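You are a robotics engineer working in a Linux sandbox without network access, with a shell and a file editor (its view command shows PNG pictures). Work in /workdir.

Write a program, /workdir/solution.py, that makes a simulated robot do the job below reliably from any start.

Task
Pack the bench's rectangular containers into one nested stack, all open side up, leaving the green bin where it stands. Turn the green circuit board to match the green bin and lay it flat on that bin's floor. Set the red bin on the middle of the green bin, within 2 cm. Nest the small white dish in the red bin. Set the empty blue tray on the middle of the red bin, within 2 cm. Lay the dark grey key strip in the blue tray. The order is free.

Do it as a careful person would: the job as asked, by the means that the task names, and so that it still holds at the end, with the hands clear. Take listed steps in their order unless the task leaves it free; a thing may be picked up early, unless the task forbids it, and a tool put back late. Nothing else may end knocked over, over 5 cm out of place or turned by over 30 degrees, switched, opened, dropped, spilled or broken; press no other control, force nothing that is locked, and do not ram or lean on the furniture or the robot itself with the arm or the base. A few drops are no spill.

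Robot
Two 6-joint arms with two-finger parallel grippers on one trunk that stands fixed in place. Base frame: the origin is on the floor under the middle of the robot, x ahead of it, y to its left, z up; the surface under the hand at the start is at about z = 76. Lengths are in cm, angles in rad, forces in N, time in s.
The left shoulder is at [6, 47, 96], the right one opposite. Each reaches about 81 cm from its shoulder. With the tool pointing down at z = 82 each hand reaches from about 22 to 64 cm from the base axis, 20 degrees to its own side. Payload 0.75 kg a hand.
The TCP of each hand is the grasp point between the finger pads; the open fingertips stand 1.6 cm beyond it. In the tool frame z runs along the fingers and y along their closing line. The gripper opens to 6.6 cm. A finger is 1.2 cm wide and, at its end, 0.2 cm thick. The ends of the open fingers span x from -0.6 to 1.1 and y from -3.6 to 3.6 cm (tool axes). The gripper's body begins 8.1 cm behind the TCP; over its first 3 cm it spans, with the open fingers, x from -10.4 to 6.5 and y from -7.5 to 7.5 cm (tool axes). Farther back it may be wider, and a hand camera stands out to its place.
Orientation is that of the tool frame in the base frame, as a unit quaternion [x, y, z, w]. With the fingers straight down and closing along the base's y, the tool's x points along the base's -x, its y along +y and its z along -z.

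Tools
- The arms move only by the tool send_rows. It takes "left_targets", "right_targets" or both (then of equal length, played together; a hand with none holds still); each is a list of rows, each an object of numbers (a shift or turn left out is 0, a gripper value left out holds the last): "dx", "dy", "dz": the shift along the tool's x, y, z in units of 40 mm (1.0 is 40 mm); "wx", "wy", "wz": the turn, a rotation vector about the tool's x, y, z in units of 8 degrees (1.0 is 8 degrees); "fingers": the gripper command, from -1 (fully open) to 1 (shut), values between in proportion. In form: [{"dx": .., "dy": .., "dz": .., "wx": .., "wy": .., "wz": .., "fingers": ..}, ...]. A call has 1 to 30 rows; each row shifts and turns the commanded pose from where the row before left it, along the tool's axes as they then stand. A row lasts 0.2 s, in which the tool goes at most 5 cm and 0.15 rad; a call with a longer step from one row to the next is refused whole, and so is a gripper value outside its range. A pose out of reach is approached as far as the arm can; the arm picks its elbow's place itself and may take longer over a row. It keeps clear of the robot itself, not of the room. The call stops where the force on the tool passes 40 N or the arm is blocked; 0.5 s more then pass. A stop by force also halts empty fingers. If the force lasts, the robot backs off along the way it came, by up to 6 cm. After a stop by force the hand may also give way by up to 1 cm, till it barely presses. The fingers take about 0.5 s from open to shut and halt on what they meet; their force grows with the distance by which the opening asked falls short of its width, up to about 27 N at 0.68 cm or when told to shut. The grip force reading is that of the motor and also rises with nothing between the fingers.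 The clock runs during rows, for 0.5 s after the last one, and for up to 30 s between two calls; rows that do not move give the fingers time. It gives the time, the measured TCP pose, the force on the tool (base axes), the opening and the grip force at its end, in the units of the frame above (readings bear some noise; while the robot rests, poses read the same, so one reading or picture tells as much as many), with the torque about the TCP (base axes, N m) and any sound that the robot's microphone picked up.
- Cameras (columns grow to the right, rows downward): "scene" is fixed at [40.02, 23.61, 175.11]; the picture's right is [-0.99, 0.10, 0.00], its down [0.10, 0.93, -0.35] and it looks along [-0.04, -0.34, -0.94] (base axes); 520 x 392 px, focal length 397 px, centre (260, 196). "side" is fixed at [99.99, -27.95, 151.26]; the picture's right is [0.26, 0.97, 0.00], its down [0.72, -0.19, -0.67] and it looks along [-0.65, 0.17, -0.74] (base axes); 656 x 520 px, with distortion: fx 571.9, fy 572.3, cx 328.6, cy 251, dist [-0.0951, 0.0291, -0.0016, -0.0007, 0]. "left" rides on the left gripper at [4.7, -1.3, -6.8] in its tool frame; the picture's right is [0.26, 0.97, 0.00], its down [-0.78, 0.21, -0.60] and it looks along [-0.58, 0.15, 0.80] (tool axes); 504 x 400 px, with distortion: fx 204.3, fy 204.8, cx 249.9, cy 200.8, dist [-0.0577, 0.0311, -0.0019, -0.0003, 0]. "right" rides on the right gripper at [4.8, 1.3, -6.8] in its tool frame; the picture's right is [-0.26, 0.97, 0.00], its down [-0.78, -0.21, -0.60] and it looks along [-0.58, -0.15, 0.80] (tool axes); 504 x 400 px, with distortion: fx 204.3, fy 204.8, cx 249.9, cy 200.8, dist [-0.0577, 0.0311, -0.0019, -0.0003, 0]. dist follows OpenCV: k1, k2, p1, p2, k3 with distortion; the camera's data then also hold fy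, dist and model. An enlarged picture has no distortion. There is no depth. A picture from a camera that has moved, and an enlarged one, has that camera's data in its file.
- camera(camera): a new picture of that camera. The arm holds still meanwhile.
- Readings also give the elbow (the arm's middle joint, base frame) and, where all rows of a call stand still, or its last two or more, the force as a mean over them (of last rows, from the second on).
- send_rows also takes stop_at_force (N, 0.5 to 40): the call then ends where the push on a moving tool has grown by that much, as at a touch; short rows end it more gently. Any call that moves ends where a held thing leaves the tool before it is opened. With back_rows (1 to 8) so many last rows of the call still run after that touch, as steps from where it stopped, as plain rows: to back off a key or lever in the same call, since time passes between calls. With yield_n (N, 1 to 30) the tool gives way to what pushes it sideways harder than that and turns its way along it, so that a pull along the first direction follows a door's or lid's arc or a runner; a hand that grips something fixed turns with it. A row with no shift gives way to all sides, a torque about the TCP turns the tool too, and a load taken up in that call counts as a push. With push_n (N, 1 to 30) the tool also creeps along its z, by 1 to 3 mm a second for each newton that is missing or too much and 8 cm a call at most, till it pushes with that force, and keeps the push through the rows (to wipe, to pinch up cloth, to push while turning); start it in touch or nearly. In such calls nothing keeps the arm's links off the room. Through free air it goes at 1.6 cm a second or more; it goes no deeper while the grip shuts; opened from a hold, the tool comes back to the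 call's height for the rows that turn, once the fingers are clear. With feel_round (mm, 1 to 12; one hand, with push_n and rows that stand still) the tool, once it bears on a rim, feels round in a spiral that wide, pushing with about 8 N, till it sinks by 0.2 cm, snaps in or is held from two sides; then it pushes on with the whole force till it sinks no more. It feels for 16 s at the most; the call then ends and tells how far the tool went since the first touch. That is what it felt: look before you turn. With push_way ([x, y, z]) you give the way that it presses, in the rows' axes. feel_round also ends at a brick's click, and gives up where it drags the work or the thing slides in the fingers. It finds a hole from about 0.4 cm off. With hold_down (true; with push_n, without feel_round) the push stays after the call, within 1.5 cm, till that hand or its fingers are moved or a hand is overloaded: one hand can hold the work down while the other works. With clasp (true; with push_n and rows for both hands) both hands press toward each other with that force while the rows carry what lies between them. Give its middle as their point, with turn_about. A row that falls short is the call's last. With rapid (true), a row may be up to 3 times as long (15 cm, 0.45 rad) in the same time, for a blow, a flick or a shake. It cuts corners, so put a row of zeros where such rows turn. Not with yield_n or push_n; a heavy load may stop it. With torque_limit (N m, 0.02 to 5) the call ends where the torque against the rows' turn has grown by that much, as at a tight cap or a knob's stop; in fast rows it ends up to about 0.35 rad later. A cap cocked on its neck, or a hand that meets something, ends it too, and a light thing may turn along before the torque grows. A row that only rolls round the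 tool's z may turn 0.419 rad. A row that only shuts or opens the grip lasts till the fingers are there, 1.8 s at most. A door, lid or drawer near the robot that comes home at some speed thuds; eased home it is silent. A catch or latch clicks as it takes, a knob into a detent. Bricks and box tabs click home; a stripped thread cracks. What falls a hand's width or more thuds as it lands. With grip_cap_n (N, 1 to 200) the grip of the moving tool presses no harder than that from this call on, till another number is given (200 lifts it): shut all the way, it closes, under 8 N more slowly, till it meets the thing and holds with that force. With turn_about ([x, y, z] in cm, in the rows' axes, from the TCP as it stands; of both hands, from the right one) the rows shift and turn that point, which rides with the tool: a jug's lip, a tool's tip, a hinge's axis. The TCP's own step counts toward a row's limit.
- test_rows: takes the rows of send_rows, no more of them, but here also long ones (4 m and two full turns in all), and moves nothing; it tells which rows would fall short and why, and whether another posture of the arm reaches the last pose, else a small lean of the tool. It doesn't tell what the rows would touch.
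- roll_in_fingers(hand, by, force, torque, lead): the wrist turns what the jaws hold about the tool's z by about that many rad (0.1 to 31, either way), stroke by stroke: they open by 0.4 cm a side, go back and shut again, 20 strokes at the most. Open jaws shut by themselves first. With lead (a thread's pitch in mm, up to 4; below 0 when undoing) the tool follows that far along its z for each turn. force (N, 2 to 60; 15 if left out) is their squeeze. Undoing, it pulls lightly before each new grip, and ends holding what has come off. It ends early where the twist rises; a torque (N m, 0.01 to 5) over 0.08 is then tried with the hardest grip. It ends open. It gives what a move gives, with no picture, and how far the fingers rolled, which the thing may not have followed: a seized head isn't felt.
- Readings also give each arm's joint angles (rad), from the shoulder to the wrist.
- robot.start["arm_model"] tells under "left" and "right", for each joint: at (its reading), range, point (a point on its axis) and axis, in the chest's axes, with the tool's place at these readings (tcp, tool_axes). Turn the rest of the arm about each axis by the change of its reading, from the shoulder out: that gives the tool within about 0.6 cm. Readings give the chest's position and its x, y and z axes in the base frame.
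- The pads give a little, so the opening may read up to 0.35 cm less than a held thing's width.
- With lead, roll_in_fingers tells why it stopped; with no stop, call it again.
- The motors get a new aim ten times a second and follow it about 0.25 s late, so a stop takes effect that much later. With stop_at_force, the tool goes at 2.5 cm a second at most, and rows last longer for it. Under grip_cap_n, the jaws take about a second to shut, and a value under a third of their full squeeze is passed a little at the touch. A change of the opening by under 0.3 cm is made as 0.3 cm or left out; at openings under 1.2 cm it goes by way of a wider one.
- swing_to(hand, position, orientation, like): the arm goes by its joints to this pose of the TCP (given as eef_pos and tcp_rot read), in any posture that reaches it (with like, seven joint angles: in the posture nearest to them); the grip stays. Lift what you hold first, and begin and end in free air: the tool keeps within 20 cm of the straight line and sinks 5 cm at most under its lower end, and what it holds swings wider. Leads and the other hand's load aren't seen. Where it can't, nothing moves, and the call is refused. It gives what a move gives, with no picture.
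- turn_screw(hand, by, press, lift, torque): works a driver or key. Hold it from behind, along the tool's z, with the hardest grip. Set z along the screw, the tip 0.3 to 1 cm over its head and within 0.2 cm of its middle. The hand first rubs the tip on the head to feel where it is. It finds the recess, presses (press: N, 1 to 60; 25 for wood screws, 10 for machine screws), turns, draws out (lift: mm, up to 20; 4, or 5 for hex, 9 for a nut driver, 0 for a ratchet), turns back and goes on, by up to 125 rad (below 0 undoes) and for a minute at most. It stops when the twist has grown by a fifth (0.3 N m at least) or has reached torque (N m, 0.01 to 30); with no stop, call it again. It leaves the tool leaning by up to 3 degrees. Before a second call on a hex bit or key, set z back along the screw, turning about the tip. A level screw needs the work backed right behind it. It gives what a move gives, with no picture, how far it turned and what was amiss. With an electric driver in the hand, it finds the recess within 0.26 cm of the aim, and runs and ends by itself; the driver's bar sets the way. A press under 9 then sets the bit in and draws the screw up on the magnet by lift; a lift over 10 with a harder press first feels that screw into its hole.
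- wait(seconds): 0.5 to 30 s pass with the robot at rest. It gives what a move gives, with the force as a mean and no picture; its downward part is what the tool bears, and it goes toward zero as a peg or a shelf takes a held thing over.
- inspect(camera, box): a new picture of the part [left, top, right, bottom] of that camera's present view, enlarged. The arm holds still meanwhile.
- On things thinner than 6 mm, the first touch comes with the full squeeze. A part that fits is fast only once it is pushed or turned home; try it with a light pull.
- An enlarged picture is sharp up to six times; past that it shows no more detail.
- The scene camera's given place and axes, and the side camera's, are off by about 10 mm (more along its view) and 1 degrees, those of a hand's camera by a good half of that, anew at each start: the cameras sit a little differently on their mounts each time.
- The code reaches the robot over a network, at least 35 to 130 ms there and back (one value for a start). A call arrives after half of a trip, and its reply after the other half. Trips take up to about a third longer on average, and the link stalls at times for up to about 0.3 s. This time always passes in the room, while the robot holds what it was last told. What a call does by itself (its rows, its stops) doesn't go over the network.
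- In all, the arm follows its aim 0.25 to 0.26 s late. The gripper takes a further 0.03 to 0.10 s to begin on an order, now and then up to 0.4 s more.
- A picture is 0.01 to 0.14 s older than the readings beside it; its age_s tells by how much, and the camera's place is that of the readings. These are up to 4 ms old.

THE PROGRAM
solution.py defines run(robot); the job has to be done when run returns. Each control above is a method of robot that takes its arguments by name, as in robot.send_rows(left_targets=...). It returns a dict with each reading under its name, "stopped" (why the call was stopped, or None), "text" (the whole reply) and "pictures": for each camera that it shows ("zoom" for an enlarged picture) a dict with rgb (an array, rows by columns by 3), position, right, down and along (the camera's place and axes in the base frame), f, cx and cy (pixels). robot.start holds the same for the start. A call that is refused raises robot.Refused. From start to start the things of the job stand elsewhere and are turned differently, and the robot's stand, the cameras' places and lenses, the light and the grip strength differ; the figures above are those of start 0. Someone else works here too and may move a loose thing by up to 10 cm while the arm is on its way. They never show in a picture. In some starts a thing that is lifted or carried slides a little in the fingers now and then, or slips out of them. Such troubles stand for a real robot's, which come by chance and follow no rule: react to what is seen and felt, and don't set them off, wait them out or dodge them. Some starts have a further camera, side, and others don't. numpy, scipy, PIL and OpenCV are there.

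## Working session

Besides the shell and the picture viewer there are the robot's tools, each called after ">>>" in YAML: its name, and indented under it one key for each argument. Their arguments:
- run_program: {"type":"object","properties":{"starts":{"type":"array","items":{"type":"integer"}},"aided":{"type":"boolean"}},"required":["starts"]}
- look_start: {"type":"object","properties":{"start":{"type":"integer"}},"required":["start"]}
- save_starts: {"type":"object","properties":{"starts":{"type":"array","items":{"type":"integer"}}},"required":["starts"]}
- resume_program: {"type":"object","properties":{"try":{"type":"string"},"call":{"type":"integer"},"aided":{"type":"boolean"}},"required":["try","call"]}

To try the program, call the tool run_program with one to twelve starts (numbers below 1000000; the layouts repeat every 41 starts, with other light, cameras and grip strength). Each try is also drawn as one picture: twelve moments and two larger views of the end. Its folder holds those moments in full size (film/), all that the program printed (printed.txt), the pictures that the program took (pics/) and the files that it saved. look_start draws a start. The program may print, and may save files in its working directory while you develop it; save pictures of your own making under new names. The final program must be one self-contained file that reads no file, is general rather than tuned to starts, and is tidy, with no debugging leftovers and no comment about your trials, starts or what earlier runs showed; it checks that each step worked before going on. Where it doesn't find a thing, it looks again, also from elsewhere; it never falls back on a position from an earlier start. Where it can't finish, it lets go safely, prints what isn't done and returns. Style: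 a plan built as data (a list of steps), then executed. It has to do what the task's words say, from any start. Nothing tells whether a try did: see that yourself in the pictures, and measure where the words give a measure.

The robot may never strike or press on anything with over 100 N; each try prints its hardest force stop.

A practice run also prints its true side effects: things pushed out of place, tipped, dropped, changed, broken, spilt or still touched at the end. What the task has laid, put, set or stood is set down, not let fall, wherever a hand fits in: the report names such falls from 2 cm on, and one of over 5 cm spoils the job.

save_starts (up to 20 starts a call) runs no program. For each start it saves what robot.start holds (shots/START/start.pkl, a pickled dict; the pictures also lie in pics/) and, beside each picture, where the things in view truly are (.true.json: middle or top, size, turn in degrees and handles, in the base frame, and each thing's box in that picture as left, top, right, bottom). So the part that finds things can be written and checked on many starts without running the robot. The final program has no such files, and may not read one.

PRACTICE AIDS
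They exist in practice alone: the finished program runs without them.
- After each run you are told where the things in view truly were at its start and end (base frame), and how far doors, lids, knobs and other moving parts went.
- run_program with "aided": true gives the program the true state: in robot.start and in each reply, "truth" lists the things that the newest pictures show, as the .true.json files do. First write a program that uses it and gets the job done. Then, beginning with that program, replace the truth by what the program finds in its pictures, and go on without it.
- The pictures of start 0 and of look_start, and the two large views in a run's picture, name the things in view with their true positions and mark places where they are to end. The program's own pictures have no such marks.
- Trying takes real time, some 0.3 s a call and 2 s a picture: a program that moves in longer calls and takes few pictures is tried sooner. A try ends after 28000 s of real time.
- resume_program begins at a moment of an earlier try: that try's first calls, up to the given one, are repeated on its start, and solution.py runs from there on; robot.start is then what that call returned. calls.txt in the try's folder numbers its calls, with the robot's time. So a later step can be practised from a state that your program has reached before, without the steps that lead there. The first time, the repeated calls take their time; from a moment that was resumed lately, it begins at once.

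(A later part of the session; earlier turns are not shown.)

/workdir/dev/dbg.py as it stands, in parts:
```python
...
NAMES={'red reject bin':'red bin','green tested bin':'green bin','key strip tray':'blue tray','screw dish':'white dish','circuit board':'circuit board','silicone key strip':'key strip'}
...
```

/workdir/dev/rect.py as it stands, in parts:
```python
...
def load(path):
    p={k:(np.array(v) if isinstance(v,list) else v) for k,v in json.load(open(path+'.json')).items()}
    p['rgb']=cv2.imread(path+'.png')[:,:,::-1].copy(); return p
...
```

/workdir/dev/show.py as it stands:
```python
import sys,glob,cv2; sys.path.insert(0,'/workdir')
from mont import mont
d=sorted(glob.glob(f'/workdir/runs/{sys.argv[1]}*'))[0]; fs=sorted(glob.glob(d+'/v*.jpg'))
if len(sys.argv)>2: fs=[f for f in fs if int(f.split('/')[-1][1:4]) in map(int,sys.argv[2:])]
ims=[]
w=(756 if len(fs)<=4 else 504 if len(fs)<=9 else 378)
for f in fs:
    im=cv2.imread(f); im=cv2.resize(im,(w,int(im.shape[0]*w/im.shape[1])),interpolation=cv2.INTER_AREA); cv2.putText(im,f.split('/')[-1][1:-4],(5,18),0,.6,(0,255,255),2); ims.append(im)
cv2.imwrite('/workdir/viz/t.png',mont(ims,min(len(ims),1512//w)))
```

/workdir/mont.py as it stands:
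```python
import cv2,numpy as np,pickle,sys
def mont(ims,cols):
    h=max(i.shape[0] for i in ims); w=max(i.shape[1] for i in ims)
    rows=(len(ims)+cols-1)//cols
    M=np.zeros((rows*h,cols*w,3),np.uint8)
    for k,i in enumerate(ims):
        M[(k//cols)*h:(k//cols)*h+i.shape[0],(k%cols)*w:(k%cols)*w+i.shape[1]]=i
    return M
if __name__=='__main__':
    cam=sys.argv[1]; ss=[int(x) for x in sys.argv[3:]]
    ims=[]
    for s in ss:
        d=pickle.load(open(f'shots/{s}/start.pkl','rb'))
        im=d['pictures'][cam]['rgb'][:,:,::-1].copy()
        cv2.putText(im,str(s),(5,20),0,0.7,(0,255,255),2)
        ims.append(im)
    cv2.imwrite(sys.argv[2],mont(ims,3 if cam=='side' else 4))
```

```bash
cd /workdir; head -14 runs/011_start11/debug.txt | cut -c1-200; python dev/show.py 011_start7 17 25 26 29 37 44; cp viz/t.png viz/a.png; python dev/show.py 011_start9 107 112 113 121 124; cp viz/t.png viz/b.png; grep -n -B3 -A8 "While" runs/011_start1/debug.txt | cut -c1-200;  grep -n -B4 -A8 "While" runs/011_start35/debug.txt | cut -c1-200
```

```text
[3] scene: 
   find green bin True
   find red bin True
   find blue tray True
   find white dish True
   find key strip True
   find circuit board True
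[11] left: blue v0.7 s0.61 m8 d6.01 | circu v1.0 s0.51 m15 d1.52 | green v0.6 s0.47 m13 d0.99
[13] left: green v1.0 s0.49 m6 d0.65 | blue v1.0 s0.62 m19 d0.36 | red v0.7 s0.48 m1 d0.09 | white v0.8 s0.51 m1 d0.08
plan the circuit board in the green bin 15.7 left [39.  10.5 75.5] (1, 0) [ 0.14  0.   -0.99]
[15] left: circu v1.0 s0.24 m5 d0.42
While putting the circuit board in the green bin: the circuit board is not seen where it was expected.
Traceback (most recent call last):
  File "/workdir/dev/prog.py", line 1201, in carry_out
46-plan the key strip in the blue tray 1.7 right False (0, 1) [-0.28  0.   -0.96]
47-[77] right: key v0.9 s0.57 m2 d0.26
48-[79] right: key v0.9 s0.01 m0 d0.01
49:While putting the key strip in the blue tray: the key strip is not seen where it was expected.
50-[85] scene: green v1.0 s0.57 m0 d0.02 | red v1.0 s0.70 m0 d0.03 | blue v1.0 s0.66 m0 d0.02 | white v1.0 s0.43 m1 d0.06 | circu v1.0 s0.30 m0 d0.01 | key v1.0 s0.01 m0 d0.00
51-[86] scene: green v0.2 s0.79 m1 d0.03 | key v1.0 s0.00 m0 d0.00
52-   find key strip True
53-plan the key strip in the blue tray 1.0 right False (0, 0) [ 0.28  0.   -0.96]
54-[89] right: red v0.7 s0.54 m2 d0.25 | white v0.5 s0.31 m1 d0.09 | green v0.2 s0.48 m2 d0.16 | key v0.8 s0.82 m1 d0.11
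55-[91] right: red v0.6 s0.60 m3 d0.13 | key v0.9 s0.89 m1 d0.06
56-   at [ 0.17  0.12 -0.01]
57-   gripped 1.49 [ 0.03 -0.04  0.01]
9-[13] right: green v0.8 s0.38 m1 d0.32 | red v0.7 s0.41 m2 d0.13 | blue v0.4 s0.59 m1 d0.07
10-plan the circuit board in the green bin 12.6 left [39.  3. 76.] (0, 0) [ 0.    0.14 -0.99]
11-[16] left: circu v1.0 s0.71 m8 d3.97 | blue v0.0 s0.00 m0 d0.00
12-[18] left: circu v0.7 s0.05 m0 d0.08
13:While putting the circuit board in the green bin: the circuit board is not seen where it was expected.
14-[25] scene: green v1.0 s0.70 m2 d0.06 | red v1.0 s0.59 m1 d0.03 | blue v1.0 s0.80 m2 d0.06 | white v1.0 s0.53 m0 d0.04 | circu v1.0 s0.05 m0 d0.00 | key v1.0 s0.79 m0 d0.03
15-[26] scene: circu v1.0 s0.03 m0 d0.00 | blue v0.5 s0.57 m9 d0.14
16-   find circuit board True
17-plan the white dish in the red bin 0.8 right False (6, 0) [-0.   -0.14 -0.99]
18-[29] right: green v0.8 s0.35 m6 d0.53 | red v0.6 s0.59 m3 d0.10 | white v0.8 s0.82 m2 d0.13 | key v0.3 s0.36 m0 d0.02
19-[31] right: white v0.7 s0.81 m2 d0.12 | green v0.2 s0.52 m2 d0.09 | key v0.5 s0.43 m1 d0.05
20-   at [-0.09 -0.12 -0.09]
21-   gripped 0.18 [-0.01 -0.06 -0.  ]
```

View /workdir/viz/a.png

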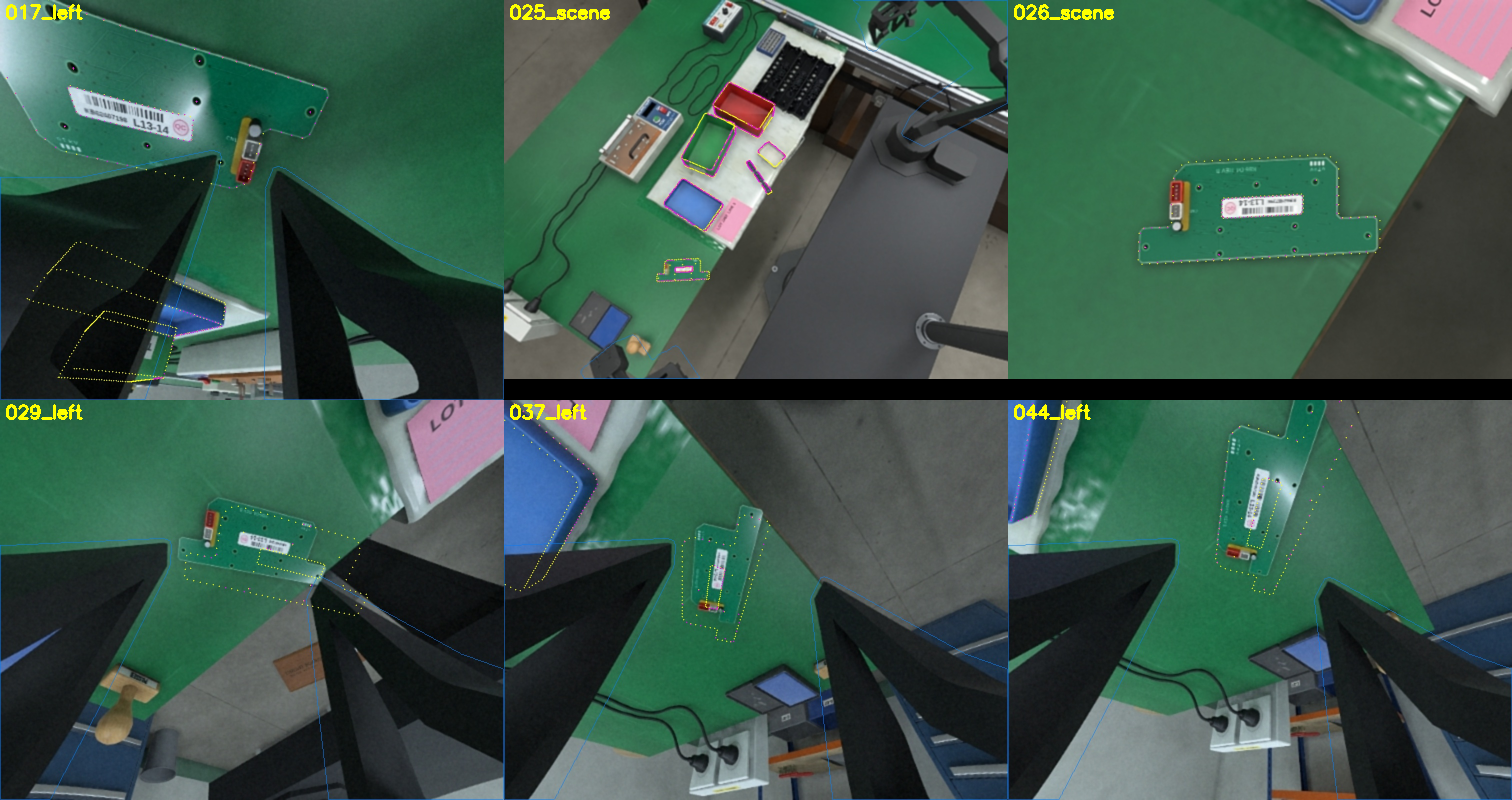

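View /workdir/viz/b.png

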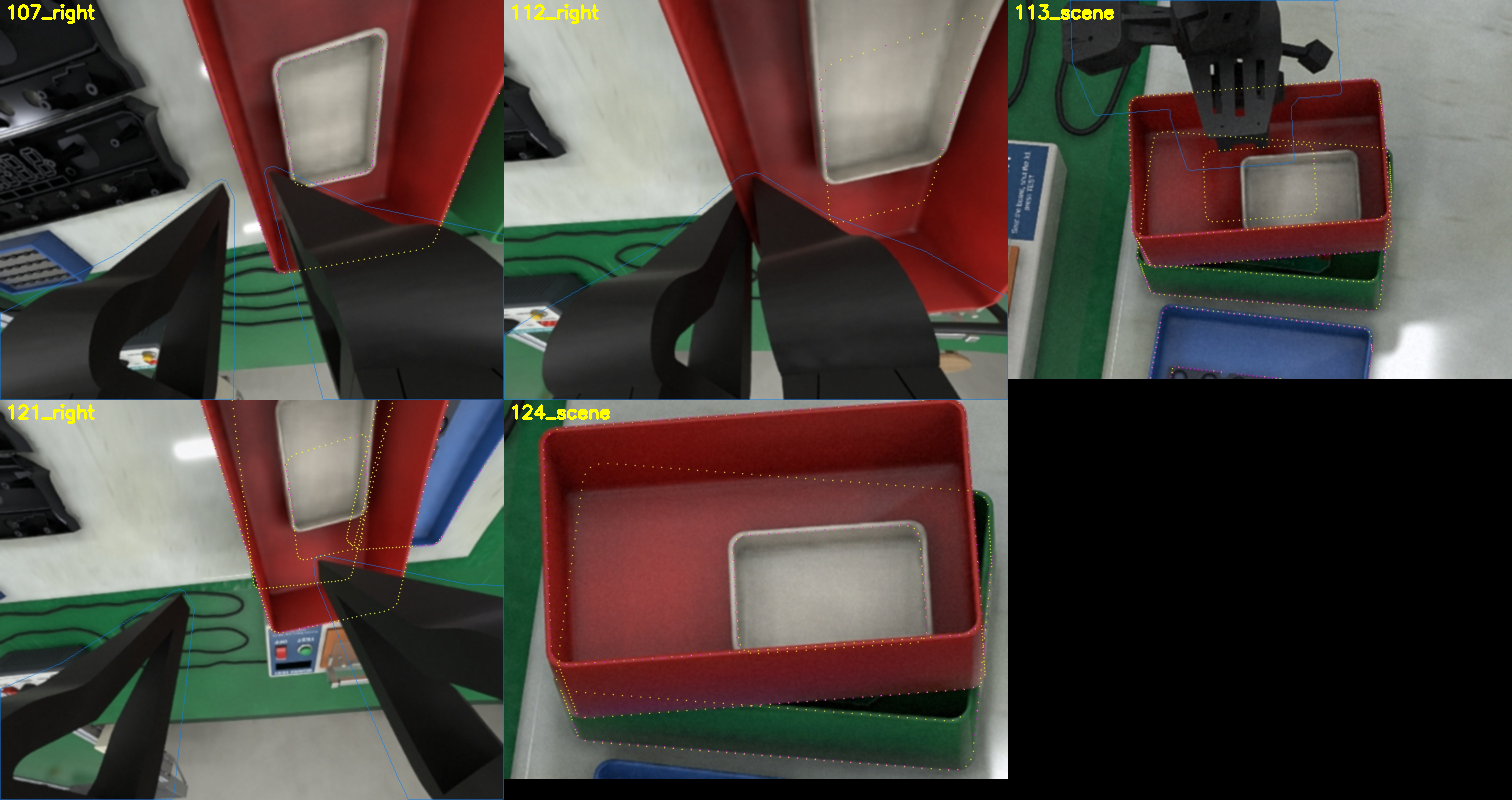

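```bash
cd /workdir; python dev/show.py 011_start11 3 11 13 15
```

```text
(no output)
```

View /workdir/viz/t.png

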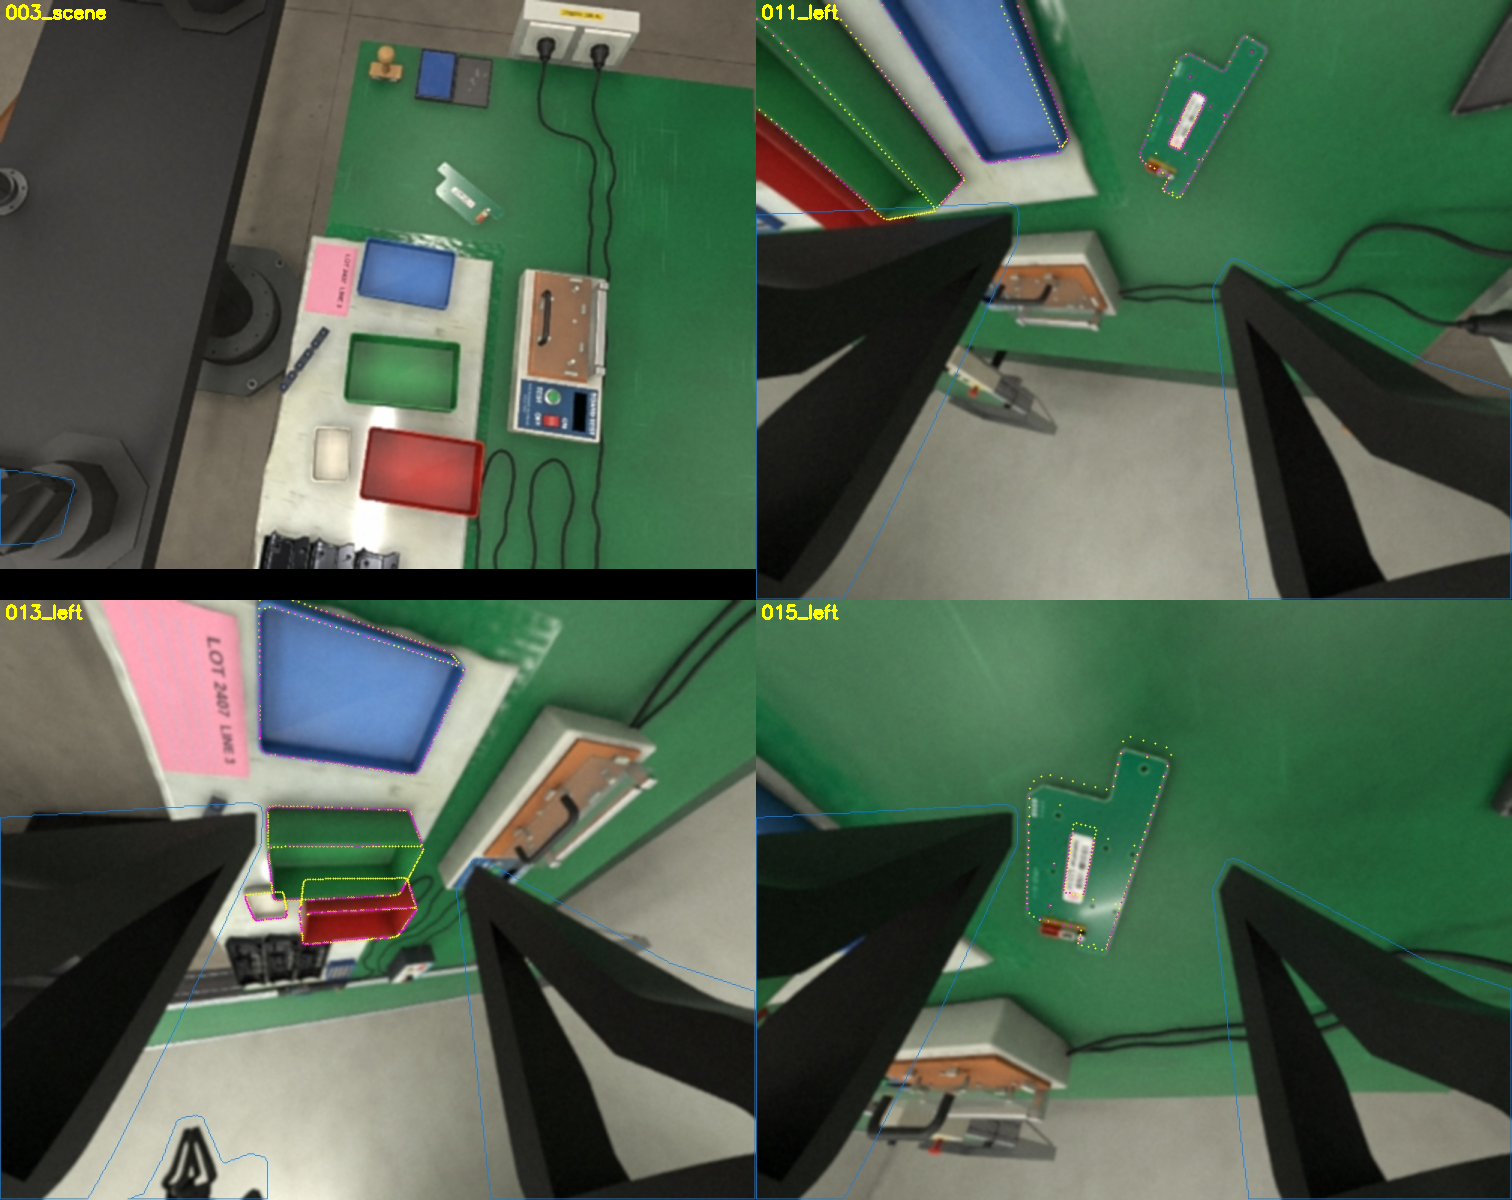

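```bash
cd /workdir/dev; export OMP_NUM_THREADS=1 OPENBLAS_NUM_THREADS=1; cat > t_tl.py <<'E'
from dbg import *
import glob
def timeline(run,names,lo=0,hi=999):
    d=sorted(glob.glob(f'/workdir/runs/{run}'))[0]; L=pickle.load(open(d+'/log.pkl','rb')); last={}
    for i,(k,kw,r) in enumerate(L):
        if not lo<=i<=hi: continue
        out=''
        for t in r.get('truth') or []:
            n=NAMES.get(t['name'])
            if n in names and 'centre' in t:
                v=(tuple(t['centre']),t['yaw'],t['tilt'])
                if last.get(n)!=v: out+=f' {n}:{v}'
                last[n]=v
        if k=='send_rows':
            s='left' if 'left_targets' in kw else 'right'
            print(i,k,s,len(kw[s+'_targets']),r['clock'],r[s+'_eef_pos'],r[s+'_width'],r[s+'_finger_force'],out,r['stopped'] or '')
        else: print(i,k,kw.get('camera'),out)
if __name__=='__main__':
    timeline(sys.argv[1],sys.argv[2].split(','),*map(int,sys.argv[3:]))
E
python t_tl.py 011_start9 "white dish,red bin" 103 114; python t_tl.py 011_start1 "key strip" 75 86;  python t_tl.py 011_start35 "circuit board" 14 26; python t_tl.py 011_start7 "circuit board" 17 25; python - <<'E'
import pickle
L=pickle.load(open('/workdir/runs/011_start7/log.pkl','rb')); print(L[20][2]['text'])
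E
```

```text
103 inspect scene  red bin:((52.3, -36.3, 79.0), -90.0, 0) white dish:((52.5, -36.2, 77.3), 0.0, 0)
104 send_rows right 15 206.8 [52.87, -42.02, 89.96] 6.55 0.1  
105 camera right 
106 send_rows right 5 208.8 [52.92, -41.61, 84.56] 2.23 0.0  
107 camera right 
108 send_rows right 2 209.9 [52.85, -41.68, 84.41] 2.23 0.1  
109 send_rows right 7 211.9 [52.64, -41.96, 80.74] 2.23 0.0  white dish:((49.6, -35.1, 77.3), 0.0, 0) 
110 send_rows right 3 213.3 [52.62, -41.93, 80.69] 0.23 22.8  red bin:((52.3, -36.5, 79.0), -90.0, 0) white dish:((49.6, -35.3, 77.3), 0.0, 0) 
111 send_rows right 17 217.4 [54.11, -27.6, 88.93] 0.23 23.3  red bin:((52.9, -22.3, 87.0), -81.0, 2) white dish:((50.1, -21.6, 85.3), 9.0, 2) 
112 camera right 
113 inspect scene 
114 send_rows right 3 219.2 [54.35, -27.39, 88.81] 0.23 22.8  red bin:((53.2, -22.0, 87.1), -80.0, 2) white dish:((50.4, -21.3, 85.2), 10.0, 2) 
75 send_rows right 30 158.4 [34.3, -27.57, 89.24] 6.59 0.0  key strip:((31.6, -23.0, 76.4), 145.0, 0) 
76 send_rows right 8 160.6 [31.76, -23.62, 84.32] 6.59 0.0  
77 camera right 
78 send_rows right 5 162.6 [31.69, -23.38, 79.11] 3.59 0.1  key strip:((35.4, -30.7, 76.4), 152.0, 0) 
79 camera right 
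80 send_rows right 3 163.9 [31.67, -23.4, 79.08] 3.59 0.2  
81 send_rows right 8 166.1 [31.71, -23.54, 86.76] 3.59 0.0  
82 send_rows right 3 167.4 [31.74, -23.52, 86.81] 6.59 0.1  
83 send_rows right 30 174.0 [31.21, -55.36, 105.29] 6.59 0.1  
84 send_rows right 7 176.0 [28.2, -58.19, 107.33] 6.59 0.1  
85 camera scene 
86 inspect scene 
14 send_rows left 30 42.0 [50.08, 15.95, 87.64] 6.6 0.0  circuit board:((47.3, 13.2, 75.8), 12.0, 0) 
15 send_rows left 3 43.3 [50.36, 15.5, 85.39] 6.6 0.0  
16 camera left 
17 send_rows left 6 45.6 [51.4, 14.17, 78.9] 2.6 0.1  circuit board:((54.9, 17.7, 75.8), 8.0, 0) 
18 camera left 
19 send_rows left 3 47.0 [51.44, 14.16, 78.91] 2.6 0.0  
20 send_rows left 8 49.2 [51.62, 14.17, 86.89] 2.6 0.0  
21 send_rows left 3 50.6 [51.65, 14.13, 87.22] 6.6 0.0  
22 send_rows left 30 57.3 [32.14, 37.72, 104.9] 6.6 0.0  
23 send_rows left 3 58.5 [31.67, 38.04, 104.85] 6.6 0.0  
24 send_rows right 21 63.3 [27.94, -59.66, 107.24] 6.6 0.1  
25 camera scene 
26 inspect scene 
17 camera left  circuit board:((45.7, 20.1, 75.8), 32.0, 0)
18 send_rows left 3 39.6 [50.39, 21.63, 77.33] 2.59 0.0  
19 send_rows left 3 41.1 [50.34, 21.58, 77.32] 0.58 32.3  circuit board:((45.6, 20.0, 75.8), 32.0, 0) 
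20 send_rows left 20 43.2 [50.21, 21.04, 82.52] 0.0 24.8  circuit board:((46.2, 20.5, 75.8), 33.0, 0) stopped in row 6 (left hand): the held thing left the tool; the commanded pose is now the measured one
21 send_rows left 3 44.6 [50.28, 21.15, 82.51] 1.4 0.0  
22 send_rows left 8 46.9 [50.32, 21.34, 90.15] 1.4 0.1  
23 send_rows left 3 48.5 [50.43, 21.46, 90.38] 6.6 0.0  
24 send_rows left 14 51.9 [31.14, 40.26, 104.95] 6.6 0.2  
25 camera scene 
clock: 43.2
left_eef_pos: [50.21, 21.04, 82.52]
left_tcp_rot: [0.471, 0.879, -0.018, 0.076]
left_wrist_force: [4.9, -2.8, -0.1]
left_torque: [0.19, 0.19, -0.01]
left_width: 0.0
left_finger_force: 24.8
left_joint angles: [0.518, 0.614, 0.0, 1.473, 0.038, 0.904, -0.487]
left_elbow: [25.2, 35.99, 117.09]
right_eef_pos: [28.21, -58.2, 107.43]
right_tcp_rot: [0.175, 0.984, 0.009, 0.001]
right_wrist_force: [2.1, 0.0, 1.2]
right_torque: [-0.07, 0.07, -0.03]
right_width: 6.6
right_finger_force: 0.0
right_joint angles: [-0.482, -0.361, 0.0, 1.89, 0.017, 1.616, -0.129]
right_elbow: [1.51, -44.69, 126.2]
left joints allow a turn about the tool's z of: [2.443, -3.491]
chest position: [-0.0, -0.01, 95.99]
chest axes: [[1.0, 0.0, 0.0], [0.0, 1.0, 0.0], [0.0, 0.0, 1.0]]
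stopped in row 6 (left hand): the held thing left the tool; the commanded pose is now the measured one
```

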